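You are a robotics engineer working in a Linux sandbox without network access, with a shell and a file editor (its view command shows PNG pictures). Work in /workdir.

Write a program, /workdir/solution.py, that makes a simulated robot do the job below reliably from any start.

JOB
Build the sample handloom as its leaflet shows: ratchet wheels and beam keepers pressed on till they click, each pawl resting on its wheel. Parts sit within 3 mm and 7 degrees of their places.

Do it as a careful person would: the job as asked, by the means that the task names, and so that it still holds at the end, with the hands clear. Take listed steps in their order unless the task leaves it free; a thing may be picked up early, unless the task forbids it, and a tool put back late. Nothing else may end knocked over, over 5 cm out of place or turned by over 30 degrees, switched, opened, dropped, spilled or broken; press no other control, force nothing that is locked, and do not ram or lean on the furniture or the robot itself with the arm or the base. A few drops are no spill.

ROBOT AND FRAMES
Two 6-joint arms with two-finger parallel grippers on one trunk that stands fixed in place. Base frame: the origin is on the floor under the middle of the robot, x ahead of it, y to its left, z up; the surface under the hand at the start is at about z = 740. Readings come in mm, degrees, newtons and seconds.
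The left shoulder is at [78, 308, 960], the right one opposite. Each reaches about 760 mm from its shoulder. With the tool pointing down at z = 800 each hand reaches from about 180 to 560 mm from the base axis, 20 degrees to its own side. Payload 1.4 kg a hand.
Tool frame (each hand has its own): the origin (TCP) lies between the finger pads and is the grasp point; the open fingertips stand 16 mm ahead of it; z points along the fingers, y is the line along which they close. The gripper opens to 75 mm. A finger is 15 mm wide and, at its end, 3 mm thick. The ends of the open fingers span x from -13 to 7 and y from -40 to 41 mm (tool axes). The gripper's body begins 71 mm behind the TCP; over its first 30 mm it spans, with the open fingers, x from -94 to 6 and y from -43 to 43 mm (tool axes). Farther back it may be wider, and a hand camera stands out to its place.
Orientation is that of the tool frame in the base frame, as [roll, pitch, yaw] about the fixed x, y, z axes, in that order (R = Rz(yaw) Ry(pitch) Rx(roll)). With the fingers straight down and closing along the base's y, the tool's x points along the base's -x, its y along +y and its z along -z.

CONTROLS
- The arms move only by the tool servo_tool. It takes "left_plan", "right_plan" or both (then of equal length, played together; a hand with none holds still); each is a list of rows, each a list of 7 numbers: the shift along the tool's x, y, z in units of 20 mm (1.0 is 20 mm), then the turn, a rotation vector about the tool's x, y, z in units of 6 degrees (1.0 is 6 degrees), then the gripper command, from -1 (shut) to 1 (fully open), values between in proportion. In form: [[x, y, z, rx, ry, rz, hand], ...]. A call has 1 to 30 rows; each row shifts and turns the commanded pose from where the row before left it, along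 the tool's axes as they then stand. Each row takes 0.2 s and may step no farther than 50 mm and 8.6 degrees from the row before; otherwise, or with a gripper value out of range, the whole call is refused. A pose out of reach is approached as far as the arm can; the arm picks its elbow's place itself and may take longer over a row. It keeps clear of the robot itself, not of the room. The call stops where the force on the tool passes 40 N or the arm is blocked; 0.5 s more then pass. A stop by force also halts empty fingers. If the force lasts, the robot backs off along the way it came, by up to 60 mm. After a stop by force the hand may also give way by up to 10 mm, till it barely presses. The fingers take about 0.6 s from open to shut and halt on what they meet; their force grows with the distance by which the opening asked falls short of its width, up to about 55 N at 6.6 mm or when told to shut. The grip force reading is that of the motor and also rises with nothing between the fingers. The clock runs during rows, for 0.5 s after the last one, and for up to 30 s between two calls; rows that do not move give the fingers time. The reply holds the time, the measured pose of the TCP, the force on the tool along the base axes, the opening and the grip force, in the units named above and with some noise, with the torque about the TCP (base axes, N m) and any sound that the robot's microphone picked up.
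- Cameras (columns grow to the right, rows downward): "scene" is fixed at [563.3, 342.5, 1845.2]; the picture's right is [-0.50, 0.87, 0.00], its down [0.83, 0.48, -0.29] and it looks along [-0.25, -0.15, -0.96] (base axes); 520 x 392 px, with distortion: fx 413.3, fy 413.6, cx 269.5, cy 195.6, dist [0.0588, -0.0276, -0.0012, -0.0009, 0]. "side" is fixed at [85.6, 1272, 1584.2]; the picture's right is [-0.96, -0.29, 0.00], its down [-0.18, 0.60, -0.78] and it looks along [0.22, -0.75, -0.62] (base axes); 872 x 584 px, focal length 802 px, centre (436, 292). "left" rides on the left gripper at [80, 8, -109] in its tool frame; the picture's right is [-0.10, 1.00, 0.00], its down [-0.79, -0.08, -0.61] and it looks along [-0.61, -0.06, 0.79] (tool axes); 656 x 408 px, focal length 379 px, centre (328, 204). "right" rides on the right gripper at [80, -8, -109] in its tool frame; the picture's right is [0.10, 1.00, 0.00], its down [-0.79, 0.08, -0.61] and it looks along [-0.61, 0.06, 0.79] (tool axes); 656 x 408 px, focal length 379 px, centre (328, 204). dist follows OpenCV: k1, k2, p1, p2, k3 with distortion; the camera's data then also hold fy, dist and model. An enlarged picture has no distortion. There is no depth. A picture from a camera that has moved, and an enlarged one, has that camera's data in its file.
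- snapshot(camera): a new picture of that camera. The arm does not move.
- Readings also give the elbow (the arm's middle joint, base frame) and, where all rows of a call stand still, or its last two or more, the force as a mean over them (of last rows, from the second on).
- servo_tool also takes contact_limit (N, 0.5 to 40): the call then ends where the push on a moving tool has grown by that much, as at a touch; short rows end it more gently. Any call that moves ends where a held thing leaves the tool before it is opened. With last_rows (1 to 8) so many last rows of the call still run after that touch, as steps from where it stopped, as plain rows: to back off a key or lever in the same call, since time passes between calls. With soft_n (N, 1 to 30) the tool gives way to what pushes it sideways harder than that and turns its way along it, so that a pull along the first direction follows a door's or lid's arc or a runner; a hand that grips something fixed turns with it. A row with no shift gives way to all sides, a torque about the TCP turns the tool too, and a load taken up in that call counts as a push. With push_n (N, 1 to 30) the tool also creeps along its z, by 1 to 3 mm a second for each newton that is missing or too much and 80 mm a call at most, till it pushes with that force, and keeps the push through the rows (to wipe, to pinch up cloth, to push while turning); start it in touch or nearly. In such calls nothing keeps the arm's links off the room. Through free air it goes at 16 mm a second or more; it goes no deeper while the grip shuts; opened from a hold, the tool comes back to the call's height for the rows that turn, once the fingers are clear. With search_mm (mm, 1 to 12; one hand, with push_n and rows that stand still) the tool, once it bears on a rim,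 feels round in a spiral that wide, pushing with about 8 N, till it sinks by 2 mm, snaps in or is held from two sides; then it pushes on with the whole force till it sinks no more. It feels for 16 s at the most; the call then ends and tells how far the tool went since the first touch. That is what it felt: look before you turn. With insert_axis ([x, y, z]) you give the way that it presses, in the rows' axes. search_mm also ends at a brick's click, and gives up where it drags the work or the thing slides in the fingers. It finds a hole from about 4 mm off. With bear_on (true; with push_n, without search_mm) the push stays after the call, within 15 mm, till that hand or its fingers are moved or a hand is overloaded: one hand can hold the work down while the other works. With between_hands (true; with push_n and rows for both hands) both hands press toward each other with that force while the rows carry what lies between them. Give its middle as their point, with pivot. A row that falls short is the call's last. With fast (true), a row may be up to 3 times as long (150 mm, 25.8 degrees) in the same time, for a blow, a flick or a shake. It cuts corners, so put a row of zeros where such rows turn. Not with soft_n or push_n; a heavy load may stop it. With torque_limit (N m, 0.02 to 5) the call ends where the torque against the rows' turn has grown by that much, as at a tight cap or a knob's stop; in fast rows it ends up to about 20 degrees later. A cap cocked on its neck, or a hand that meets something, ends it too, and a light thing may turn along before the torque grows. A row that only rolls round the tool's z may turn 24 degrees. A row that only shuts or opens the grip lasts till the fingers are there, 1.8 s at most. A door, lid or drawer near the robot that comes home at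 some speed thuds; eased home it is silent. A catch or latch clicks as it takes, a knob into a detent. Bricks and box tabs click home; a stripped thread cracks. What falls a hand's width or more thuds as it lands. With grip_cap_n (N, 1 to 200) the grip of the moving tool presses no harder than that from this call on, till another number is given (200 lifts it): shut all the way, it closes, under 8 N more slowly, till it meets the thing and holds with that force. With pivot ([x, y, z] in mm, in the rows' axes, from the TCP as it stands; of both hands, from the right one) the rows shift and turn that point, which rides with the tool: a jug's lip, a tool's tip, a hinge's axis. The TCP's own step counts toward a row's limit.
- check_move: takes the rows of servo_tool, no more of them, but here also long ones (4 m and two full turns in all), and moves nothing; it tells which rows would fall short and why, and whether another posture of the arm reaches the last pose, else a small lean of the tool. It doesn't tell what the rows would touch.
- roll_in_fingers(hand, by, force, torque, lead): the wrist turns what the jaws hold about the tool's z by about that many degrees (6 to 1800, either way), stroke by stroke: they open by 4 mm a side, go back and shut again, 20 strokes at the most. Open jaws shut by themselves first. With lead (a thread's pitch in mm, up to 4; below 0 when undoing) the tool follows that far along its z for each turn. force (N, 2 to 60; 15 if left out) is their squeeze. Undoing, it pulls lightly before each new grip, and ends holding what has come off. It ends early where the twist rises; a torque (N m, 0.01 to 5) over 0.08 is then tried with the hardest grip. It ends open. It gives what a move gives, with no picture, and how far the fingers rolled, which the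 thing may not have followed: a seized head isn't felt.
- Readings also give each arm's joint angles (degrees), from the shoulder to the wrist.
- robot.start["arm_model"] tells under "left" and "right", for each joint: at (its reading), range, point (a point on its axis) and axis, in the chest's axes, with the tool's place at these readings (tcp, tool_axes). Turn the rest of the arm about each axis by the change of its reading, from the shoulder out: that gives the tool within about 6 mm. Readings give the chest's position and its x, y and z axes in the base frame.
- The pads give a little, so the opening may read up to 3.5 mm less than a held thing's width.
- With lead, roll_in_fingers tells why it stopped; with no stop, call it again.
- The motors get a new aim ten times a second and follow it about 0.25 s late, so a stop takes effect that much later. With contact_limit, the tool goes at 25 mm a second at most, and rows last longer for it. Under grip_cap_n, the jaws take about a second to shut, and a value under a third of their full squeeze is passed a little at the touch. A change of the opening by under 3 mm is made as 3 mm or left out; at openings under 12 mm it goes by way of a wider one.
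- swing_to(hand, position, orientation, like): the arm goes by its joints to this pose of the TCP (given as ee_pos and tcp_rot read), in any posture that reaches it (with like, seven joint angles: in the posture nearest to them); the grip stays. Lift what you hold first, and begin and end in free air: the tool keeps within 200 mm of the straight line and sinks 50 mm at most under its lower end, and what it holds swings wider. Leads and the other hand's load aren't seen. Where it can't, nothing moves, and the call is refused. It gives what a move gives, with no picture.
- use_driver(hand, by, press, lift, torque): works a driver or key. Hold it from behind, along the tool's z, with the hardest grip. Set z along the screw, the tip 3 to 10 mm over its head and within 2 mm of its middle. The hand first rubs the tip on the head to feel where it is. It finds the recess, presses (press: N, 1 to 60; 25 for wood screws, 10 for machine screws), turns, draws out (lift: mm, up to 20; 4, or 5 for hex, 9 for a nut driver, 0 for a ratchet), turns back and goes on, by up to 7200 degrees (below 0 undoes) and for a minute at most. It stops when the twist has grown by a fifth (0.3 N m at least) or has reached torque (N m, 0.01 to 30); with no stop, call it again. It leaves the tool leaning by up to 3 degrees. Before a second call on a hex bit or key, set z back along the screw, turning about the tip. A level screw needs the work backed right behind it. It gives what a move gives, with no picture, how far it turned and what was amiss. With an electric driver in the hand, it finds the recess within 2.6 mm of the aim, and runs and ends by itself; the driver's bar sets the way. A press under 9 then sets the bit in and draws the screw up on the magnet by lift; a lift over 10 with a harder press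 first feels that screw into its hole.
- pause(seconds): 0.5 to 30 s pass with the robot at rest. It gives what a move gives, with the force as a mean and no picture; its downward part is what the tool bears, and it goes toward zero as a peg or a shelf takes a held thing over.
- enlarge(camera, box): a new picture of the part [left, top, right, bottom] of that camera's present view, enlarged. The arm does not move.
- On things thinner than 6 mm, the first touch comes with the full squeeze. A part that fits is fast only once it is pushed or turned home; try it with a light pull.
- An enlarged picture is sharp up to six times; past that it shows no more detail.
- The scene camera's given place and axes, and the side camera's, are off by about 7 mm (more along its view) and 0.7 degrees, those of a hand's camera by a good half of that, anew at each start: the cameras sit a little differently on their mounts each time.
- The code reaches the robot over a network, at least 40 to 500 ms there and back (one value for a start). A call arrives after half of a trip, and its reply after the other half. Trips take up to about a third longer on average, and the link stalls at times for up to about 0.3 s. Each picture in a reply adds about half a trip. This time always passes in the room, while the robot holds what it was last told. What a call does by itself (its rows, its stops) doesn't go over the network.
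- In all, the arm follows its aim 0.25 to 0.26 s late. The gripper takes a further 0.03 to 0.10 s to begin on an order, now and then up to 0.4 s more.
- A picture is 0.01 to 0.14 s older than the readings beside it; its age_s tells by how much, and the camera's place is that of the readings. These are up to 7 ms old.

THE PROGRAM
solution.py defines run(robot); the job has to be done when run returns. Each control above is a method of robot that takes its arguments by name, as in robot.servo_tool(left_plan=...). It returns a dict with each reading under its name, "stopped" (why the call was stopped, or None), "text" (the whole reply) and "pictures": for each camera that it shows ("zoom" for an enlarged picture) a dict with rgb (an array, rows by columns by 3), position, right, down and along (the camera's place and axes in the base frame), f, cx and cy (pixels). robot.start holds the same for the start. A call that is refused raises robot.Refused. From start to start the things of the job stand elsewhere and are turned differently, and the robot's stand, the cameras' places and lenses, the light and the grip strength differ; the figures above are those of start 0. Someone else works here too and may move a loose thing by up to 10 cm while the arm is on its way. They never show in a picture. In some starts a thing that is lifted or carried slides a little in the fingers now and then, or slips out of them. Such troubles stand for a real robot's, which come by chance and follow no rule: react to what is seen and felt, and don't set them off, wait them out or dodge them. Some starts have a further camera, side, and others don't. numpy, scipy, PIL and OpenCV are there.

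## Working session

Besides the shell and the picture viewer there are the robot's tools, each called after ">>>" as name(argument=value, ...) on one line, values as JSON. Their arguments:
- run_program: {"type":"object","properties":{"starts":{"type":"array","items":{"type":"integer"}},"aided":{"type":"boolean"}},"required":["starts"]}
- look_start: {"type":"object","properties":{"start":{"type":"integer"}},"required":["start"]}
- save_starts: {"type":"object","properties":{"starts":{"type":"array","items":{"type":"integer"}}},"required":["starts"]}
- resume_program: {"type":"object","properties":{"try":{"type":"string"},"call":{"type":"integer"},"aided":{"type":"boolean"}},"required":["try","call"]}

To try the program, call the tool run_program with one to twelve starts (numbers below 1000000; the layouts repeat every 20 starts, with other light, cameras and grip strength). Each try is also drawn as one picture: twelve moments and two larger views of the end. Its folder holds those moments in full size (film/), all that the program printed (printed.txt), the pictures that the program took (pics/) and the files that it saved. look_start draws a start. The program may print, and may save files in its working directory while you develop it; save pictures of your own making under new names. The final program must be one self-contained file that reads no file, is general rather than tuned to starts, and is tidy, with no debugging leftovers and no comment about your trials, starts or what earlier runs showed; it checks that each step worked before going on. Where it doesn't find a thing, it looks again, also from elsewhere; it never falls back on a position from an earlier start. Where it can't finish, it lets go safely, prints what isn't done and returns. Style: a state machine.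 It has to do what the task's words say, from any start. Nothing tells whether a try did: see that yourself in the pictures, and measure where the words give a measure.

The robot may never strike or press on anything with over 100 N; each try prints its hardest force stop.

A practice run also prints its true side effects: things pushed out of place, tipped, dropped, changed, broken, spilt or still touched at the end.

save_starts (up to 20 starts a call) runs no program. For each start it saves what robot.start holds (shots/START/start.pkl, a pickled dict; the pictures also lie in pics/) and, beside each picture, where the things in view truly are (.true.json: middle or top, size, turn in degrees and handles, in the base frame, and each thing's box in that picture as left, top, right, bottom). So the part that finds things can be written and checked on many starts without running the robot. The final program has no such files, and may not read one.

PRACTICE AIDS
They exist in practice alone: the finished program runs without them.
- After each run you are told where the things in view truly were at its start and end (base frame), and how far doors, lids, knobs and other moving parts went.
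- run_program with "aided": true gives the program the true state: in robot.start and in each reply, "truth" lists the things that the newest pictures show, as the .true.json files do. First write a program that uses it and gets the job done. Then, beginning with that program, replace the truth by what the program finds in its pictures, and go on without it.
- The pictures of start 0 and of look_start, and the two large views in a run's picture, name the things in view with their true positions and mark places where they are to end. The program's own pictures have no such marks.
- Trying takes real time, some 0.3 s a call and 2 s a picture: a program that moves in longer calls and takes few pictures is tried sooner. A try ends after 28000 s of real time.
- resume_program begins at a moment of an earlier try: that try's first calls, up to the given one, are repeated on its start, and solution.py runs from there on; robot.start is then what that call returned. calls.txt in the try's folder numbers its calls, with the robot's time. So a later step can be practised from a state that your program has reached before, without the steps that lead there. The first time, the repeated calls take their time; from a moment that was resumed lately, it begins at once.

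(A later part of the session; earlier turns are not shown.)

```bash
cd /workdir; cat src/c_vision.py
```

```text
# ---------------------------------------------------------------- seeing

class Thing:
    """A shape with a pose in the base frame; holder is the tray or base that it rests on."""

    def __init__(self, name, shape, T, holder=None):
        self.name, self.shape, self.T, self.holder = name, shape, T, holder


class View:
    """A picture with the pose T of its camera (x right, y down, z ahead). screens holds what hides things in it alone."""

    def __init__(self, picture, T):
        self.T, self.f, self.screens = T, picture['f'], []
        self.centre = np.array([picture['cx'], picture['cy']]) - 0.5
        self.rgb = cv2.GaussianBlur(picture['rgb'].astype(np.float32), (0, 0), 0.7)
        self.size = np.array(self.rgb.shape[1::-1])

    @property
    def eye(self):
        return self.T[:3, 3]

    def project(self, points):
        local = (np.asarray(points, float) - self.eye) @ self.T[:3, :3]
        return self.centre + self.f * local[..., :2] / np.maximum(local[..., 2:], 1.0), local[..., 2]

    def rays(self, pixels):
        flat_part = (np.asarray(pixels, float) - self.centre) / self.f
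        return np.concatenate([flat_part, np.ones_like(flat_part[..., :1])], -1) @ self.T[:3, :3].T

    def on_level(self, pixels, z):
        rays = self.rays(pixels)
        return self.eye + rays * (z - self.eye[2]) / rays[..., 2:]

    def shows(self, pixels, border=3):
        return ((pixels > border) & (pixels < self.size - 1 - border)).all(-1)

    def sample(self, pixels):
        return cv2.remap(self.rgb, pixels.astype(np.float32), None, cv2.INTER_LINEAR,
                         borderMode=cv2.BORDER_REPLICATE)


def cast(eye, rays, things, grow=lambda thing: 0.0):
    """For each ray: where it first meets one of the things, and the colour there."""
    nearest, colours = np.full(len(rays), np.inf), np.zeros(len(rays), int)
    ways = unit(rays)
    for thing in things:
        R = thing.T[:3, :3]
        local_eye = (eye - thing.T[:3, 3]) @ R
        to_middle = R @ (thing.shape.middle - local_eye)
        near = np.flatnonzero(to_middle @ to_middle - (ways @ to_middle) ** 2 < (thing.shape.reach + 3) ** 2)
        if len(near):
            at, solid = thing.shape.hit(local_eye, rays[near] @ R, grow(thing))
            closer = (at < nearest[near]) & (at > 0)
            nearest[near[closer]] = at[closer]
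            colours[near[closer]] = np.array([s.colour for s in thing.shape.solids])[solid[closer]]
    return nearest, colours


def chroma(rgb):
    """Hue and saturation as two numbers that shadows hardly change."""
    logs = np.log(rgb + 6.0)
    return logs[..., 1:] - logs[..., :1]


def likeness(rgb, colour):
    """From 0 to 1: how well rgb fits a colour of the palette."""
    model = PALETTE[colour]
    off = chroma(rgb) - model[..., :2]
    first = (off * model[..., 2:4]).sum(-1)
    second = (off * model[..., 4:6]).sum(-1)
    return np.exp(-0.5 * (first ** 2 + second ** 2))


def vote(rgb, colour):
    """The likeness of each pixel of a picture to a colour; a pale or a dark one must stand out as such, too."""
    light = np.log((rgb.mean(2) + 5) / (np.median(rgb.mean(2)) + 5))
    return likeness(rgb, colour) * (np.clip(4 * SHADES[colour] * light - 0.6, 0, 1) if colour in SHADES else 1)


class Freedom:
    """An uncertain motion of some things and views; each column of basis is one sigma of it."""

    def __init__(self, members, pivot, shift, tilt, axes=np.eye(3)):
        self.members, self.pivot = list(members), np.array(pivot, float)
        sigmas = np.r_[np.broadcast_to(shift, 3), np.radians(np.broadcast_to(tilt, 3))]
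        self.basis = (np.kron(np.eye(2), axes) * sigmas)[:, sigmas > 0]

    def move(self, amounts):
        motion = twist(self.basis @ amounts, self.pivot)
        for member in self.members:
            member.T = motion @ member.T

    def speeds(self, points):
        """How each point moves with each column: points by 3 by columns."""
        arms = (points - self.pivot)[:, None, :]
        return (self.basis[:3].T + np.cross(self.basis[3:].T, arms)).transpose(0, 2, 1)


class Marks:
    """Points on the edges of one thing that a view shows, and the edges found across them."""

    PEAKS = 6

    def __init__(self, view, thing, scene, most):
        self.view, self.thing, self.scene = view, thing, scene + view.screens
        points, tangents = thing.shape.outline(apply(inv(thing.T), view.eye))
        points, tangents = apply(thing.T, points), tangents @ thing.T[:3, :3].T
        pixels, depth = view.project(points)
        ahead = view.project(points + 0.1 * tangents)[0] - pixels
        pace = np.linalg.norm(ahead, axis=1) * 10 * thing.shape.spacing
        keep = np.flatnonzero((depth > 40) & view.shows(pixels) & (pace > 0.25 * thing.shape.spacing * view.f / depth))
        keep = keep[(keep * 0.618034) % 1 < pace[keep] / 4]
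        keep = keep[(keep * 0.414214) % 1 < 3 * most / max(len(keep), 1)]
        first = cast(view.eye, points[keep] - view.eye, self.scene, lambda t: -0.1 if t is thing else t.shape.fringe)[0]
        keep = keep[first > 1 - 1.0 / depth[keep]]
        keep = keep[(keep * 0.732051) % 1 < most / max(len(keep), 1)]
        self.points, self.pixels, self.depth = points[keep], pixels[keep], depth[keep]
        self.tangent = unit(ahead[keep]) if len(keep) else ahead[keep]
        self.normal = self.tangent[:, ::-1] * [-1, 1]
        self.noise = np.hypot(0.6, 0.2 * view.f / self.depth)

    def pull(self):
        """Pixels across the edge for each mm that a point moves."""
        back = -(self.normal * (self.pixels - self.view.centre)).sum(1, keepdims=True)
        return np.hstack([self.normal * self.view.f, back]) / self.depth[:, None] @ self.view.T[:3, :3].T

    def slopes(self, freedoms):
        pull, columns = self.pull(), []
        for freedom in freedoms:
            sign = (self.thing in freedom.members) - (self.view in freedom.members)
            columns.append(sign * np.einsum('ni,nik->nk', pull, freedom.speeds(self.points)))
        return np.hstack(columns)

    def search(self, reach):
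        """Finds the likeliest edges up to so many pixels to either side of each point."""
        view, reach = self.view, reach.astype(int)[:, None] + 4
        steps = np.arange(-reach.max(), reach.max() + 1)
        line = self.pixels[:, None] + steps[:, None] * self.normal[:, None]
        rgb = sum(view.sample(line + k * self.tangent[:, None]) for k in (-3, -1, 1, 3)) / 4
        change = np.linalg.norm(rgb[:, 2:] - rgb[:, :-2], axis=2)
        strength = (change / (rgb[:, 1:-1].mean(2) + 30))[:, 2:-2]
        left, middle, right = change[:, 1:-3], change[:, 2:-2], change[:, 3:-1]
        weight = strength ** 2 / (strength ** 2 + 0.07 ** 2) * (0.7 + 0.3 * np.minimum(strength / 0.4, 1))
        weight *= (middle > left) & (middle >= right) & view.shows(line[:, 3:-3]) & (np.abs(steps[3:-3]) < reach - 2)
        self.sides = [cast(view.eye, view.rays(self.pixels + k * self.normal), self.scene)[1] for k in (-2.5, 2.5)]
        for colours, beside in zip(self.sides, (rgb[:, :-6], rgb[:, 6:])):
            weight *= 0.12 + 0.88 * likeness(beside, colours[:, None])
        offset = steps[3:-3] + 0.5 * (left - right) / np.minimum(left - 2 * middle + right, -1e-3)
        best = np.argsort(-weight * (1.3 - np.abs(steps[3:-3]) / reach), axis=1)[:, :self.PEAKS]
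        self.offsets, self.weights = (np.take_along_axis(a, best, 1) for a in (offset, weight))


class Fit:
    """Moves the freedoms till the things' edges lie on the edges in the views.

    scene holds everything that may hide an edge; support tells afterwards, for each thing, the share
    of its edge points that found an edge, and count how many of them were in view."""

    ALIKE = 5.0

    def __init__(self, views, things, scene, freedoms, starts=48, most=260):
        self.freedoms = freedoms
        self.cuts = np.cumsum([0] + [f.basis.shape[1] for f in freedoms])
        self.amounts, self.spread = np.zeros(self.cuts[-1]), np.eye(self.cuts[-1])
        self.support, self.count, self.score = dict.fromkeys(things, 0.0), dict.fromkeys(things, 0), 0.0
        for scale, tries in ((1.0, starts), (0.25, starts // 4), (0.0, 0)):
            self.marks = [m for m in (Marks(v, t, scene, most) for v in views for t in things) if len(m.points)]
            if self.marks:
                self.settle(scale, tries + 1)

    def settle(self, scale, tries):
        slopes = [m.slopes(self.freedoms) for m in self.marks]
        for marks, J in zip(self.marks, slopes):
            doubt = np.linalg.norm(J, axis=1)
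            marks.search(np.clip(3 * scale * np.maximum(doubt, np.percentile(doubt, 85)) + 4 * marks.noise.mean(), 5, 110))
        J = np.vstack(slopes)
        offsets, weights, noise = (np.concatenate([getattr(m, a) for m in self.marks]).astype(np.float32)
                                   for a in ('offsets', 'weights', 'noise'))
        doubt = scale * np.linalg.norm(J, axis=1)

        def match(steps, width):
            miss = offsets - (steps @ J.T).astype(np.float32)[:, :, None]
            near = weights * np.exp(-0.5 * np.minimum((miss / width[:, None].astype(np.float32)) ** 2, 50))
            total = near.sum(2)
            merit = np.log1p(near.max(2) / 0.15).sum(1) / self.ALIKE - 0.5 * ((self.amounts + steps) ** 2).sum(1)
            return (near * miss).sum(2) / (total + 1e-9), total / (total + 0.15), merit

        steps = np.random.default_rng(0).normal(size=(8 * tries, J.shape[1])) * scale
        steps = steps[np.argsort(-match(steps, noise + 0.3 * doubt)[2])[:tries]]
        steps[0] = 0
        for stage, share in enumerate((0.35, 0.25, 0.18, 0.12, 0.08, 0.05, 0.03, 0.015, 0, 0, 0)):
            width = 1.3 * noise + share * doubt
            miss, trust, merit = match(steps, width)
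            if stage in (4, 7):
                best = np.argsort(-merit)[:max(1, len(steps) // 2)]
                steps, miss, trust = steps[best], miss[best], trust[best]
            weighted = (trust / (self.ALIKE * (0.7 * width) ** 2))[:, None, :] * J.T
            firm = weighted @ J + np.eye(J.shape[1])
            steps = steps + np.linalg.solve(firm, weighted @ miss[:, :, None] - (self.amounts + steps)[:, :, None])[..., 0]
        miss, trust, merit = match(steps, 1.3 * noise)
        best = merit.argmax()
        self.amounts, self.spread, self.score = self.amounts + steps[best], np.linalg.inv(firm[best]), merit[best]
        for freedom, amounts in zip(self.freedoms, np.split(steps[best], self.cuts[1:-1])):
            freedom.move(amounts)
        cuts = np.cumsum([len(m.points) for m in self.marks])[:-1]
        for marks, misses, trusts in zip(self.marks, np.split(miss[best], cuts), np.split(trust[best], cuts)):
            marks.miss, marks.trust = misses, trusts
        for thing in self.support:
            found = np.concatenate([m.trust > 0.55 for m in self.marks if m.thing is thing] + [[]])
            self.support[thing], self.count[thing] = found.sum() / max(len(found), 1), len(found)

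    def share(self, things):
        """The support of some things together."""
        return sum(self.support[t] * self.count[t] for t in things) / max(sum(self.count[t] for t in things), 1)

    def doubt(self, thing, other, point):
        """Covariance of where a point of thing lies against other."""
        speeds = np.hstack([((thing in f.members) - (other in f.members)) * f.speeds(np.array([point]))[0]
                            for f in self.freedoms])
        return speeds @ self.spread @ speeds.T


def stencil(group, T, eye, level, cell, half):
    """The colours of a group of shapes at the pose T, as the eye sees them against a level, round T."""
    labels = np.zeros((2 * half + 1, 2 * half + 1), np.uint8)
    solids = [(apply(T @ local, s.corners), s.colour) for shape, local in group for s in shape.solids]
    for corners, colour in sorted(solids, key=lambda s: s[0][:, 2].max()):
        cells = ((eye + (corners - eye) * (level - eye[2]) / (corners[:, 2:] - eye[2]) - T[:3, 3])[:, :2] / cell + half)
        cv2.fillConvexPoly(labels, cv2.convexHull((cells * 8).astype(np.int32)), int(colour), shift=3)
    return labels


def hunt(view, group, screens, centre, span, cell, yaws, count):
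    """Scores and poses of the likeliest places, by its colours, of a group of shapes that stands level.

    It is sought up to span from centre in x and y, wherever the screens don't hide the view."""
    corners = np.vstack([apply(local, shape.corners) for shape, local in group])
    half = int(1.25 * np.linalg.norm(corners, axis=1).max() / cell) + 4
    level = centre[2] + corners[:, 2].mean()
    steps = [cell * np.arange(-n, n + 1) for n in (np.array(span) / cell).astype(int) + half]
    points = np.stack(np.broadcast_arrays(centre[0] + steps[0], centre[1] + steps[1][:, None], level), -1)
    pixels, depth = view.project(points)
    seen = view.shows(pixels) & (depth > 40)
    seen[seen] = cast(view.eye, points[seen] - view.eye, screens, lambda t: max(t.shape.fringe, 0))[0] > 1
    rgb = view.sample(pixels)
    colours = {s.colour for shape, _ in group for s in shape.solids} - {ANY, METAL}
    votes = {c: ((vote(rgb, c) - 0.4) * seen).astype(np.float32) for c in colours}
    found = []
    for yaw in yaws:
        labels = stencil(group, flat(*centre, yaw), view.eye, level, cell, half)
        rim = cv2.dilate(labels, np.ones((3, 3), np.uint8), iterations=3) * (labels == 0)
        score, total = 0.0, 0.0
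        for colour in colours:
            for sign, cells in ((1, labels == colour), (-2, rim == colour)):
                if cells.any():
                    kernel = cells.astype(np.float32) * np.float32(sign / math.sqrt(cells.sum()))
                    score, total = score + cv2.matchTemplate(votes[colour], kernel, cv2.TM_CCORR), total + np.abs(kernel).sum()
        peaks = np.argwhere(score >= cv2.dilate(score, np.ones((7, 7), np.uint8)))
        for i, j in peaks[np.argsort(-score[tuple(peaks.T)])[:count]]:
            found.append((2 * score[i, j] / total, flat(*points[i + half, j + half, :2], centre[2], yaw)))
    best = []
    for score, T in sorted(found, key=lambda f: -f[0]):
        if len(best) < count and all(apart(T, other)[0] > 6 * cell or apart(T, other)[1] > 40 for _, other in best):
            best.append((score, T))
    return best


class Clues:
    """What a view shows that the known things don't account for, as maps on a grid of cell pixels:
    one for the edges of each direction, and one for each colour."""

    WAYS, UNSEEN = 12, 0.25

    def __init__(self, view, known, shape, centre, span):
        """The shape will be sought up to span mm from centre."""
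        self.view, self.shape, self.centre = view, shape, centre
        self.pixel, depth = view.project(centre)
        self.scale = view.f / depth
        self.cell = cell = max(2, round(self.scale * shape.reach / 45))
        x, y = (cv2.Sobel(view.rgb, cv2.CV_32F, k, 1 - k, scale=0.25) for k in (1, 0))
        cosine, sine = (x * x - y * y).sum(2), 2 * (x * y).sum(2)
        sharp = np.clip((np.hypot(cosine, sine) ** 0.5 / (view.rgb.mean(2) + 30) - 0.06) / 0.1, 0, 1)
        ways = np.arctan2(sine, cosine)
        for marks in (Marks(view, thing, known, 9999) for thing in known):
            for ends in (marks.pixels[:, None] + marks.tangent[:, None] * [[-3], [3]]).round().astype(np.int32):
                cv2.line(sharp, *ends.tolist(), self.UNSEEN / 2, 5)
        near = np.ones((2 * cell + 1, 2 * cell + 1), np.uint8)
        maps = [cv2.dilate(sharp * np.clip(4 * np.cos(ways - 2 * math.pi * k / self.WAYS) - 2.6, 0, 1), near)[::cell, ::cell]
                for k in range(self.WAYS)]
        maps += [vote(view.rgb[::cell, ::cell], colour) for colour in range(len(PALETTE))]
        pixels = np.dstack(np.meshgrid(*[np.arange(0, n, cell) for n in view.size]))
        screens = [t for t in known + view.screens if t.name not in FLOORS and t.name != 'table']
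        hidden = np.isfinite(cast(view.eye, view.rays(pixels.reshape(-1, 2)), screens, lambda t: t.shape.fringe)[0])
        maps = np.where(hidden.reshape(pixels.shape[:2]), self.UNSEEN, maps).astype(np.float32)
        self.span, extent = (int(size * self.scale / cell) + 1 for size in (span, 2 * shape.reach))
        self.edge = self.span + extent + int(np.abs(self.pixel - np.clip(self.pixel, 0, view.size)).max() / cell) + 2
        self.maps = np.pad(maps, [(0, 0), (self.edge,) * 2, (self.edge,) * 2])

    def pattern(self, T):
        """The maps and the cells in which the shape shows at the pose T, each with its weight."""
        view, shape, eye = self.view, self.shape, apply(inv(T), self.view.eye)
        points, tangents = shape.outline(eye)
        rng = np.random.default_rng(0)
        some = rng.permutation(len(points))[:150]
        some = some[shape.hit(eye, points[some] - eye, -0.1)[0] > 0.997]
        rims = view.project(apply(T, points[some]))[0]
        dx, dy = (view.project(apply(T, points[some] + tangents[some]))[0] - rims).T
        ways = (np.arctan2(dx, -dy) * self.WAYS / math.pi).round().astype(int) % self.WAYS
        inner = rng.uniform(shape.low, shape.high, (60, 3))
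        at, solids = shape.hit(eye, inner - eye, -1.0)
        colours = np.array([s.colour for s in shape.solids])[solids]
        keep = np.isfinite(at) & (colours != METAL)
        cells = np.vstack([rims, view.project(apply(T, inner[keep]))[0]]) / self.cell
        weights = np.r_[np.full(len(ways), 0.65 / max(len(ways), 1)), np.full(keep.sum(), 0.35 / max(keep.sum(), 1))]
        return np.r_[ways, self.WAYS + colours[keep]], cells.round().astype(int), weights.astype(np.float32)

    def cells(self, points):
        """Where some points lie in a chart."""
        shifts = (self.view.project(points)[0] - self.pixel) / self.cell
        return tuple((shifts.round().astype(int).clip(-self.span, self.span) + self.span).T[::-1])

    def chart(self, R):
        """How well the shape shows, turned by R, with its middle in each cell round the centre."""
        ks, cells, weights = self.pattern(pose(self.centre - R @ self.shape.middle, R))
        size = 2 * self.span + 1
        return sum(weight * self.maps[k, i:i + size, j:j + size]
                   for k, (j, i), weight in zip(ks, cells + self.edge - self.span, weights))

    def ray(self, chart):
        """The ray through the best cell of a chart."""
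        shift = np.array(np.unravel_index(chart.argmax(), chart.shape)[::-1]) - self.span
        return unit(self.view.rays(self.pixel + shift * self.cell))
```

```bash
cd /workdir; sed -n 1,330p src/h_build.py
```

```text
# ---------------------------------------------------------------- putting a part in

class Insertion:
    """Leads the part in an arm's hand to its seat. Places are told as U, V and the way left to go.

    The arm is too soft to hit a narrow guide at once. So the part lands leaning and a little aside, with its low
    edge over the opening, and is swept across under a light press till that edge meets the guide's wall."""

    LIGHT, FIRM, PUSH = 3.5, 8.0, 4.5
    HOVER, ASTRAY, ATTEMPTS = 8.0, 8.0, 8

    def __init__(self, world, arm, fitting, seat):
        self.world, self.arm, self.fitting, self.seat, self.part = world, arm, fitting, seat, arm.load
        self.nose = fitting.nose * fitting.way @ seat[:3, :3]
        self.guides = [t for t, T in world.built.items() if gaps(self.part.shape, t.shape, (inv(T) @ seat)[None])[0] < 1.5]
        self.signs, self.steep, self.leaning, self.shift = np.ones(2), 1.0, np.zeros(2, bool), np.zeros(3)

    @property
    def seated(self):
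        return shifted(self.world.base.T @ self.seat, self.shift)

    @property
    def frame(self):
        way = self.fitting.way
        return pose(apply(self.seated, self.nose), self.world.base.T[:3, :3] @ np.column_stack([X, np.cross(X, way), -way]))

    @property
    def spot(self):
        return -self.fitting.aside * self.signs * self.leaning

    def tool(self, across, left):
        """The tool's pose for the part at a place, with its present lean."""
        u, v = np.radians(self.fitting.slant * self.signs * self.leaning * self.steep)
        return self.frame @ pose((*across, left), rot((-v, u, 0))) @ inv(self.frame) @ self.seated @ inv(self.arm.grip)

    def where(self, tool=None):
        return apply(inv(self.frame) @ (self.arm.tool if tool is None else tool) @ self.arm.grip, self.nose)

    def compliance(self):
        axes = self.frame[:3, :3]
        return axes.T @ self.arm.compliance(apply(self.frame, self.where())) @ axes

    def lead(self, across, left):
        self.arm.slide(self.tool(across, left), step=2.5)

    def bear(self, press, push=(0, 0), across=None):
        """Presses the part along its way and pushes it across, in newtons."""
        at = self.where()
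        across = at[:2] if across is None else across
        self.arm.bear(self.tool(across, at[2]), [(apply(self.frame, at), self.frame[:3, :3] @ (*push, -press))])

    def leans(self):
        """The ways of leaning the part, as signs and steepness, the roomiest first."""
        fitting, mover, options = self.fitting, self.world.mover(self.arm), []
        self.leaning = np.ones(2, bool)
        for steep, *signs in itertools.product((1.0, 0.5), *[(-1, 1) if slant > 0 else (-1,) for slant in fitting.slant]):
            self.signs, self.steep = np.array(signs), steep
            qs = self.arm.joints(np.array([self.tool(self.spot * share, fitting.entry + 5) for share in (0, 1)]))
            if np.isfinite(strain(qs)).all():
                options.append(((strain(qs) + cramped(mover.room(qs, 8.0) + 3)).sum() - 7 * steep, signs, steep))
        if not options:
            raise Setback('there is no room to lean the part')
        return [(np.array(signs), steep) for cost, signs, steep in sorted(options) if cost <= min(options)[0] + 3]

    def measure(self):
        """Looks how the part and its guides stand to each other."""
        world, mouth = self.world, apply(self.frame, (0, 0, self.fitting.entry))
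        if world.look(self.arm, starts=32, close=self.part, slack=2.5).support[self.part] < 0.4:
            raise Setback(f'the {self.part.name} is not in the fingers as it was')
        shifts = [apply(t.T @ inv(world.base.T @ world.built[t]), mouth) - mouth for t in self.guides]
        self.shift = np.mean(shifts or [np.zeros(3)], 0)

    def hover(self):
        """Brings the part before its guide as the cameras see it."""
        self.leaning, left = np.ones(2, bool), self.fitting.entry + self.HOVER
        self.arm.settle(self.tool(self.spot, left + 3), 2.0)
        self.measure()
        self.arm.settle(self.tool(self.spot, left), 1.5)

    def descend(self, press, free=False):
        """Moves the part on till it stalls under a press, and tells how far it has to go.

        While it is free it is steered. Against a stop, that would drag it sideways, so there it is pressed."""
        fitting, at, aim = self.fitting, self.where(), self.where(self.arm.aimed)
        start, across, left, stalls = at[2], aim[:2], aim[2], 0
        while at[2] > -3 and stalls < 2:
            self.leaning &= at[2] > fitting.levels - 4
            if free:
                across = self.spot + np.clip(across + 0.6 * (self.spot - at[:2]) - self.spot, -3, 3)
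                left -= np.clip(min(abs(left - level) for level in (*fitting.rims, fitting.short)) / 2, 2.5, 12)
                self.lead(across, left)
                at = self.where()
                free = at[2] - left < (3 if at[2] < fitting.entry + 2 else 6)
            else:
                if at[2] < start - 5:
                    press = self.FIRM if at[2] < min(fitting.rims) - 4 else self.LIGHT
                self.bear(press)
                before, at = at, self.where()
                across, left, free = at[:2], at[2] - 0.5, at[2] < before[2] - 2.5
                stalls = 0 if at[2] < before[2] - 0.8 else stalls + 1
        return at[2]

    def sweep(self, axis, sign, beyond):
        """Pushes the part across till it sinks or stays at least so far beyond its middle, and sets it upright."""
        way, softness, give = np.eye(2)[axis] * sign, self.compliance()[axis, axis], self.fitting.give[axis]
        start, trail = self.where(), [-np.inf] * 2
        for offset in np.arange(1, 16) * max(3.5, 0.5 * softness):
            self.bear(self.LIGHT, offset / softness * way, start[:2])
            at = self.where()
            trail.append(at[:2] @ way)
            stays = trail[-1] > beyond + give and trail[-1] - trail[-3] < 1.0
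            hard = offset - (trail[-1] - start[:2] @ way) > self.PUSH * softness
            if at[2] < start[2] - 3.5 or stays or hard or trail[-1] > self.ASTRAY + give - 3:
                break
        self.bear(self.LIGHT + 1.5, 0.8 * way)
        self.leaning[axis] = False
        self.bear(self.LIGHT + 1.5, 0.8 * way)

    def attempt(self):
        """Lands the part and sweeps it over each rim that stops it. Tells whether it got home."""
        fitting = self.fitting
        queues = {rim: [(axes[k:], sign, beyond) for sign, beyond in ((1, 0.5), (-1, -1), (1, 2.5)) for k in range(len(axes))]
                  for rim, axes in fitting.rims.items()}
        self.hover()
        left = self.descend(self.LIGHT, free=True)
        while (np.abs(self.where()[:2]) < self.ASTRAY + fitting.give).all():
            if left < (5 if fitting.clicks else 2.5):
                return True
            rim = min(queues, key=lambda level: abs(level - left))
            if not queues[rim] or left > rim + 9:
                break
            axes, sign, beyond = queues[rim].pop(0)
            self.leaning[list(axes)] = sign > 0 and left > rim - 2.5
            self.sweep(axes[0], sign * self.signs[axes[0]], beyond)
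            left = self.descend(self.FIRM)
        return False

    def back_off(self):
        self.bear(0)
        self.lead(self.where()[:2], self.fitting.entry + self.HOVER)

    def go_home(self):
        for self.signs, self.steep in itertools.islice(itertools.cycle(self.leans()), self.ATTEMPTS):
            if self.attempt():
                return
            self.back_off()
        raise Setback(f'the {self.part.name} does not go in')

    def ease(self):
        """Takes the strain off the arm, so that it does not spring when the fingers open."""
        self.leaning[:] = False
        self.bear(2, across=self.where()[:2] * (self.fitting.give == 0))


class Threading(Insertion):
    """Leads a wheel or a pawl onto its pin, till the inner finger meets the loom.

    The loom's frame rocks away by some mm under the lightest push, so only the cameras tell how far the part is on."""

    ROCK = 7.0

    def attempt(self):
        self.hover()
        self.shift = self.shift - self.ROCK * self.frame[:3, 2]
        self.descend(self.LIGHT, free=True)
        self.measure()
        if np.abs(self.where()[:2]).max() > self.ASTRAY:
            return False
        self.sweep(V, self.signs[V], 0.5)
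        for press in (3, 4, 5, 6, 7, 7):
            self.bear(press)
        self.measure()
        at = self.where()
        return at[2] < self.fitting.short and np.linalg.norm(at[:2]) < self.ASTRAY

    def ease(self):
        self.bear(0)


class Laying(Insertion):
    """Lays the shuttle into its notches. Nothing guides it along its length, so it is set right by sight."""

    def ease(self):
        self.leaning[:] = False
        self.bear(0)
        self.arm.settle(self.tool((0, 0), 3), 1.5, tries=1)
        self.measure()
        self.arm.settle(self.tool((0, 0), 2.5), 1.0, tries=2)
        self.lead(self.where(self.arm.aimed)[:2], -1.5)


class Press:
    """Presses a keeper home with the tips of the shut fingers. Points and turns are in the base's frame."""

    OPENING, MOST = 0.0, 27

    def __init__(self, world, seat):
        self.world, self.foothold, options = world, self.aim_at(seat), []
        for self.arm, self.R in itertools.product(world.arms, self.stances()):
            tool = self.tool(self.foothold, self.OPENING)
            qs = self.arm.joints(np.array([shifted(tool, 8 * Z), tool @ pose(-Planner.BACK * Z)]))
            if np.isfinite(strain(qs)).all():
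                aims = np.array([self.arm.strained(tool, self.pushes(tool, force)) for force in (0, self.MOST)])
                cost = strain(np.clip([*qs, aims[1]], LOWEST + 1, HIGHEST - 1)).mean() + np.abs(aims[1] - qs[0]).max() / 8
                options.append((cost + 8 * (1 + self.R[2, 2]), self.arm, self.R, qs, aims))
        options = [(cost + cramped(min(*Mover(arm, world.things, self.OPENING).room(qs, 8.0),
                                       *Mover.guard(arm, aims, self.OPENING) + 8)), arm, R)
                   for cost, arm, R, qs, aims in sorted(options, key=lambda option: option[0])[:60]]
        cost, self.arm, self.R = min(options, key=lambda option: option[0], default=(np.inf, None, None))
        if not np.isfinite(cost):
            raise Setback('there is no room to press the part home')

    @staticmethod
    def aim_at(seat):
        return seat[:3, 3] + 13 * Z

    @staticmethod
    def stances():
        return [turn(Y, a) @ turn(X, b) @ turn(Z, yaw) @ DOWN
                for a in range(-40, 41, 20) for b in range(-40, 41, 20) for yaw in range(0, 360, 45)]

    def tip(self, opening):
        """The point of the tool that bears down."""
        return TIP - np.clip(60 * self.R[2] * (1, 1, 0), (-5.5, -2, 0), (5.5, 2, 0))

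    def tool(self, point, opening):
        return self.world.base.T @ pose(point - self.R @ self.tip(opening), self.R)

    def pushes(self, tool, force):
        return [(apply(tool, self.tip(self.arm.opening)), -force * Z)]

    def where(self):
        return apply(inv(self.world.base.T) @ self.arm.tool, self.tip(self.arm.opening))

    def anchor(self):
        return np.r_[self.foothold[:2], self.where()[2]]

    def bear(self, force):
        tool = self.tool(self.anchor(), self.arm.opening)
        self.arm.bear(tool, self.pushes(tool, force))

    def land(self):
        arm, world = self.arm, self.world
        if not world.other(arm).watching:
            world.park(world.other(arm))
        arm.jaws(self.OPENING)
        world.reach(arm, self.tool(self.foothold, self.OPENING) @ pose(-30 * Z))
        world.look(arm, starts=24)
        arm.settle(self.tool(self.foothold + 8 * Z, self.OPENING))
        arm.slide(self.tool(self.foothold - 3 * Z, self.OPENING), step=2.0)

    def step(self, force):
        """Presses with a force, and tells whether the fingers are still where they belong."""
        self.bear(force)
        return self.where()[2] > self.foothold[2] - 14

    def leave(self):
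        self.arm.slide(self.arm.aimed @ pose(-Planner.BACK * Z), step=5.0)

    def run(self):
        """Presses ever harder till the part clicks, and tells whether it did."""
        self.land()
        self.arm.clicked = False
        for force in range(3, self.MOST + 1, 2):
            if not self.step(force) or self.arm.clicked:
                break
        for force in np.arange(force - 6, -6, -6).clip(0):
            self.bear(force)
        self.leave()
        return self.arm.clicked


class Clamp(Press):
    """Presses a wheel home: one fingertip leans on the beam's core, and the other one squeezes the wheel on.

    The beam lies loose, so it is that fingertip's friction that holds it against the push, and its load keeps the
    loom from sliding."""

    OPENING = 62.0

    @staticmethod
    def aim_at(seat):
        return np.array([seat[0, 3], -65, 55.6])

    @staticmethod
    def stances():
        return [turn(Y, lean) @ turn(X, 11) @ turn(Z, yaw) @ DOWN for lean in range(-40, 41, 10) for yaw in (0, 180)]

    def tip(self, opening):
        return TIP + np.sign(self.R[1, 1]) * opening / 2 * Y

    def pushes(self, tool, force):
        inner = self.tip(self.arm.opening)
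        return [(apply(tool, inner), -(force + 7) * Z), (apply(tool, inner * (1, -1, 1)), force * self.world.base.T[:3, 1])]

    def anchor(self):
        return np.r_[self.foothold[0], self.where()[1:]]

    def land(self):
        super().land()
        for opening in (54, 47, 42):
            self.bear(0)
            self.arm.jaws(opening)

    def step(self, force):
        self.bear(force)
        self.arm.jaws(0, squeeze=2 + 0.7 * force)
        return self.arm.opening > 24

    def leave(self):
        """Opened wide, the inner finger would push the beam out of the wheel again."""
        self.arm.jaws(self.arm.opening + 3, squeeze=3)
        super().leave()


def haul(world, goal):
    """Draws the base along the table to about a pose, by one of its ledges."""
    base, kind = world.base, kind_of('base')
    things = [t for t in world.things if t is not base]
    costs = np.array([kind.costs + sum(working(arm, things, T @ kind.tools, kind.openings, Planner.LIFT * Z) for T in (base.T, goal))
                      for arm in world.arms])
    if not np.isfinite(costs.min()):
        raise Setback('there is no way to take hold of the base')
    side, k = np.unravel_index(costs.argmin(), costs.shape)
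    arm, tool, opening = world.arms[side], kind.tools[k], kind.openings[k]
    world.reach(arm, base.T @ tool @ pose(-Planner.BACK * Z))
    world.look(arm, starts=24)
    if not arm.seize(base.T @ tool, opening, kind.widths[k]):
        raise Setback('the fingers missed the base')
    grip, way, pull = inv(arm.tool) @ base.T, unit(goal[:3, 3] - base.T[:3, 3]), 1
```

```bash
cd /workdir; sed -n 330,650p src/h_build.py
```

```text
    grip, way, pull = inv(arm.tool) @ base.T, unit(goal[:3, 3] - base.T[:3, 3]), 1
    for T in line(arm.tool, goal @ inv(grip), 10.0):
        for pull in range(pull, 11):
            arm.bear(T, [(T[:3, 3], pull * way + 1.5 * Z)])
            if (T[:3, 3] - arm.tool[:3, 3]) @ way < 4:
                break
    arm.relax()
    moved = arm.tool @ grip
    base.T = flat(*moved[:2, 3], base.T[2, 3], heading(moved))
    arm.let_go(opening)
    world.park(arm)
    for holder in world.holders:
        world.refit(holder)


# ---------------------------------------------------------------- the job

class Builder:
    """The state machine: each state does one thing, checks it, and returns the next state or raises a Setback."""

    PATIENCE, HOPELESS, MARGIN = 8, 1000.0, 15 * X

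    def __init__(self, robot):
        self.world, self.steps = World(robot), leaflet_steps()
        self.place, self.legs, self.holding, self.insertion = None, [], None, None
        self.setbacks, self.misses, self.rested, self.hauls, self.inspections = 0, [], None, 0, 0

    def run(self, state):
        while state:
            try:
                state = state()
            except (Setback, self.world.robot.Refused) as setback:
                print(f'Setback: {setback}.')
                self.setbacks += 1
                state = self.recover if self.setbacks <= self.PATIENCE else self.give_up
                if self.setbacks > self.PATIENCE + 2:
                    break
        undone = [place.kind for place in self.places if not place.done]
        print('Not done: ' + ', '.join(undone) + '.' if undone else 'The loom is built.')

    @property
    def places(self):
        return [place for step in self.steps for place in step]

    @property
    def part(self):
        return self.place.part

    @property
    def held(self):
        """The leg by which the part is in a hand, if it is."""
        if self.holding and self.holding.arm.load:
            self.holding.tool = inv(self.holding.arm.grip)
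            return self.holding
        return None

    def planner(self):
        return Planner(self.world.arms, self.world.things, self.part, self.place, self.world.base.T, self.setbacks)

    def rise(self):
        for arm in self.world.arms:
            self.world.travel(arm, np.r_[arm.q[0], arm.parked[1:5], arm.q[5]])
            self.world.park(arm)
        return self.survey

    def survey(self):
        self.world.survey()
        return self.calibrate

    def calibrate(self):
        for arm in self.world.arms:
            self.world.calibrate(arm)
            self.world.park(arm)
        return self.lay_out

    def effort(self, base, whole=True):
        """What it would cost to build the loom with the base at a pose: the whole work, or just putting the parts in."""
        things, total = [Thing(t.name, t.shape, base if t.name == 'base' else t.T) for t in self.world.things], 0.0
        loose = list(things)
        for place in itertools.takewhile(lambda _: whole or total < self.HOPELESS, self.places):
            part = loose.pop([t.name for t in loose].index(place.kind))
            planner = Planner(self.world.arms, things, part, place, base)
            total += min(planner.plan()[0] if whole else np.min(list(planner.last_costs.values())), self.HOPELESS)
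            part.T = base @ place.home
        return total

    def lay_out(self):
        """The base is alike both ways round, so the pinned side goes where the hands work best."""
        base = self.world.base
        effort, base.T = min(((self.effort(T), T) for T in base.T @ kind_of('base').alike), key=lambda option: option[0])
        if not self.hauls:
            effort += self.effort(shifted(base.T, self.MARGIN), whole=False)
        return self.choose if effort < self.HOPELESS or self.hauls > 2 else self.draw_near

    def draw_near(self):
        """Moves the base to where the hands can work all round it. The trays tell how near the table surely reaches."""
        world, base, options = self.world, self.world.base, []
        trays = [t for t in world.holders if t is not base]
        edge = min(apply(t.T, t.shape.corners)[:, 0].min() for t in trays)
        for nearer, turned in itertools.product(range(25, 151, 25), (-15, 0, 15)):
            goals = [shifted(base.T @ spun(Z, turned), (-nearer, aside, 0)) for aside in (0, 12, -12, 25, -25)]
            rooms = [Obstacles(trays).room([(base.shape, line(base.T, goal, 20.0))], 8.0).min() for goal in goals]
            goal = goals[np.argmax(rooms)]
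            overhang = max(edge - apply(goal, base.shape.corners)[:, 0].min(), 0)
            if max(rooms) > 3 and overhang < 110:
                effort = min(self.effort(shifted(T, self.MARGIN), whole=False) for T in goal @ kind_of('base').alike)
                options.append((effort + overhang / 25 + nearer / 80 + abs(turned) / 15, goal))
        cost, goal = min(options, key=lambda option: option[0], default=(np.inf, None))
        if cost > self.HOPELESS:
            return self.choose
        self.hauls += 1
        haul(world, goal)
        return self.lay_out

    def choose(self):
        place = next((p for p in self.places if not p.done), None)
        if not place:
            return self.inspect
        self.place, self.setbacks, self.misses, self.rested = place, 0, [], None
        place.part = next(t for t in self.world.named(place.kind) if t not in self.world.built)
        return self.plan

    def plan(self):
        held = self.held
        _, self.legs = self.planner().plan(held)
        if not self.legs:
            raise Setback(f'there is no way to bring the {self.part.name} to its place')
        if not held:
            return self.spot
        return {Leg.PLACE: self.carry, Leg.PASS: self.offer, Leg.PUT_DOWN: self.put_down}[self.legs[0].ending]

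    def spot(self):
        """Brings the open hand before the part and looks where exactly that is."""
        world, leg, part, offered = self.world, self.legs[0], self.part, self.held
        arm, before = leg.arm, leg.tool @ pose(-Planner.BACK * Z)
        if not offered:
            world.park(world.other(arm))
        arm.jaws(OPEN if world.mover(arm, OPEN).room([arm.joints(part.T @ before)])[0] > 5 else leg.opening)
        world.reach(arm, part.T @ before)
        for _ in range(3):
            middle = apply(part.T, part.shape.middle)
            play = Freedom([part], middle, 1.0, 2) if offered else Freedom([part], middle, (2.5, 2.5, 0.7), (1, 1, 3))
            if world.look(arm, [part], [play], 24).support[part] < 0.6:
                raise Setback(f'the {part.name} is not where it was')
            if apart(arm.tool, part.T @ before)[0] < 4:
                return self.grasp
            arm.settle(part.T @ before, 2.0)
        raise Setback(f'the hand does not get to the {part.name}')

    def grasp(self):
        leg, part, giving = self.legs[0], self.part, self.held
        arm = leg.arm
        if not arm.seize(part.T @ leg.tool, leg.opening, leg.width):
            raise Setback(f'the fingers missed the {part.name}')
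        if not giving:
            self.rested = Thing(part.name, part.shape, part.T, part.holder)
        self.holding = leg
        arm.take(part, inv(leg.tool))
        if giving:
            giving.arm.let_go(giving.opening)
        else:
            arm.slide(shifted(arm.aimed, Planner.LIFT * Z), step=8.0)
        arm.carry()
        return self.weigh

    def weigh(self):
        """Looks how the part sits in the fingers. If that can't be made out, it is put back."""
        arm = self.holding.arm
        for slack in (2.0, 7.0):
            if self.world.look(arm, starts=48, slack=slack).support[self.part] > 0.45:
                return self.plan
            arm.grip = arm.flush
        self.legs = [self.held.until(self.rested.T, Leg.PUT_BACK)]
        return self.put_down

    def offer(self):
        leg = self.legs.pop(0)
        self.world.reach(leg.arm, leg.end @ leg.tool)
        self.world.look(leg.arm)
        return self.spot

    def put_down(self):
        world, leg, part = self.world, self.legs[0], self.part
        arm = leg.arm
        world.park(world.other(arm))
        world.reach(arm, shifted(leg.end, Planner.LIFT * Z) @ leg.tool)
        world.look(arm)
        arm.settle(shifted(leg.end, 8 * Z) @ inv(arm.grip))
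        arm.slide(shifted(arm.aimed, -14 * Z), step=3.0)
        arm.slide(shifted(arm.tool, -2 * Z), step=5.0)
        arm.let_go(leg.opening)
        part.holder = world.holder_under(part)
        self.setbacks += 1
        if self.setbacks > self.PATIENCE:
            return self.finish
        return self.search if leg.ending == Leg.PUT_BACK else self.plan

    def carry(self):
        world, arm = self.world, self.legs[0].arm
        fitting, end = self.place.fitting, self.legs[0].end
        manner = {'wheel': Threading, 'pawl': Threading, 'shuttle': Laying}.get(self.part.name, Insertion)
        insertion = manner(world, arm, fitting, inv(world.base.T) @ end)
        world.park(world.other(arm))
        world.reach(arm, insertion.tool((0, 0), fitting.entry + Planner.STAND_OFF))
        world.look(arm, starts=24)
        sought = [self.part, Thing(self.part.name, self.part.shape, end), *(insertion.guides or [world.base])]
        world.watch(world.other(arm), apply(insertion.frame, (0, 0, fitting.entry)), sought, (arm.tool @ arm.mount)[:3, 3])
        self.insertion = insertion
        return self.insert

    def insert(self):
        insertion = self.insertion
        insertion.arm.clicked = False
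        insertion.go_home()
        insertion.ease()
        return self.release

    def release(self):
        leg, seat, self.insertion = self.legs.pop(0), self.insertion.seat, None
        self.world.build_in(self.part, self.place.settling @ seat)
        leg.arm.let_go(leg.opening)
        return self.press if self.place.fitting.clicks and not leg.arm.clicked else self.check

    def press(self):
        for _ in range(2):
            if (Clamp if self.part.name == 'wheel' else Press)(self.world, self.world.built[self.part]).run():
                return self.check
        raise Setback(f'the {self.part.name} does not click')

    def sits(self, place, arm):
        """Looks, and if in doubt from elsewhere again, whether a part sits in its place.

        A part that has clicked home may lie hidden under others."""
        world, part = self.world, place.part
        for again in (False, True):
            if again:
                arm = world.show(apply(world.base.T, place.home[:3, 3]), part) or arm
            play = Freedom([part], part.T[:3, 3], 1.5 + 0.015 * (part.shape.high - part.shape.low), 2, part.T[:3, :3])
            fit = world.look(arm, [part], [play], 32, close=part)
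            if fit.support[part] > 0.5 and fit.count[part] > 25 and place.holds(inv(world.base.T) @ part.T):
                return True
        return fit.count[part] <= 25 and place.fitting.clicks

    def check(self):
        arm = min(self.world.arms, key=lambda arm: apart(arm.tool, self.part.T)[0])
        if not self.sits(self.place, arm):
            raise Setback(f'the {self.part.name} is not in its place')
        self.place.done = True
        return self.choose

    def inspect(self):
        """Looks whether the parts that sit loosest are still in their places."""
        self.inspections += 1
        for self.place in self.steps[-2] + self.steps[-1]:
            if not self.sits(self.place, self.world.nearest(self.world.base.T[:3, 3])):
                self.place.done, self.setbacks, self.misses, self.rested = False, 0, [], None
                return self.search if self.inspections < 4 else self.finish
        return self.finish

    def withdraw(self, arm):
        """Takes the strain off an arm, and draws it and its load back from whatever they touch."""
        arm.relax()
        if not arm.load and arm.opening > arm.asked + 3:
            arm.jaws(arm.opening + 8)
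        for _ in range(2):
            if self.world.mover(arm).room([arm.q])[0] < 6:
                out = self.insertion.frame[:3, 2] if self.insertion else Z
                with contextlib.suppress(Setback):
                    arm.slide(shifted(arm.aimed, 40 * (out if arm.load else -arm.tool[:3, 2])), step=8.0)

    def recover(self):
        """Frees both hands after a setback, and takes the job up again from what is found."""
        for arm in sorted(self.world.arms, key=lambda arm: bool(arm.load)):
            self.withdraw(arm)
        self.insertion = None
        return self.rise if not self.place else self.weigh if self.held else self.search

    def search(self):
        """Finds the trays, the base and the part anew."""
        world, part = self.world, self.part
        world.built.pop(part, None)
        if self.rested and apart(part.T, self.rested.T)[0] < Planner.LIFT + 30:
            part.T, part.holder = self.rested.T, self.rested.holder
        for arm in world.arms:
            world.park(arm)
        for holder in world.holders:
            world.refit(holder)
        self.rested = None
        if not Search(world, part, self.misses).run():
            raise Setback(f'the {part.name} is not to be found')
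        self.misses.append(apply(part.T, part.shape.middle))
        part.holder, seat = world.holder_under(part), inv(world.base.T) @ part.T
        if not self.place.holds(seat):
            return self.plan
        world.build_in(part, min(self.place.home @ kind_of(part.name).alike, key=lambda T: apart(T, seat)[1]))
        return self.press if self.place.fitting.clicks else self.check

    def give_up(self):
        for arm in self.world.arms:
            self.withdraw(arm)
        if not self.held:
            return self.finish
        _, self.legs = min(self.planner().freeing([(0, self.held)], np.inf), key=lambda plan: plan[0], default=(0, []))
        return self.put_down if self.legs else self.finish

    def finish(self):
        for arm in self.world.arms:
            self.world.park(arm)
        return None


def run(robot):
    builder = Builder(robot)
    builder.run(builder.rise)
```

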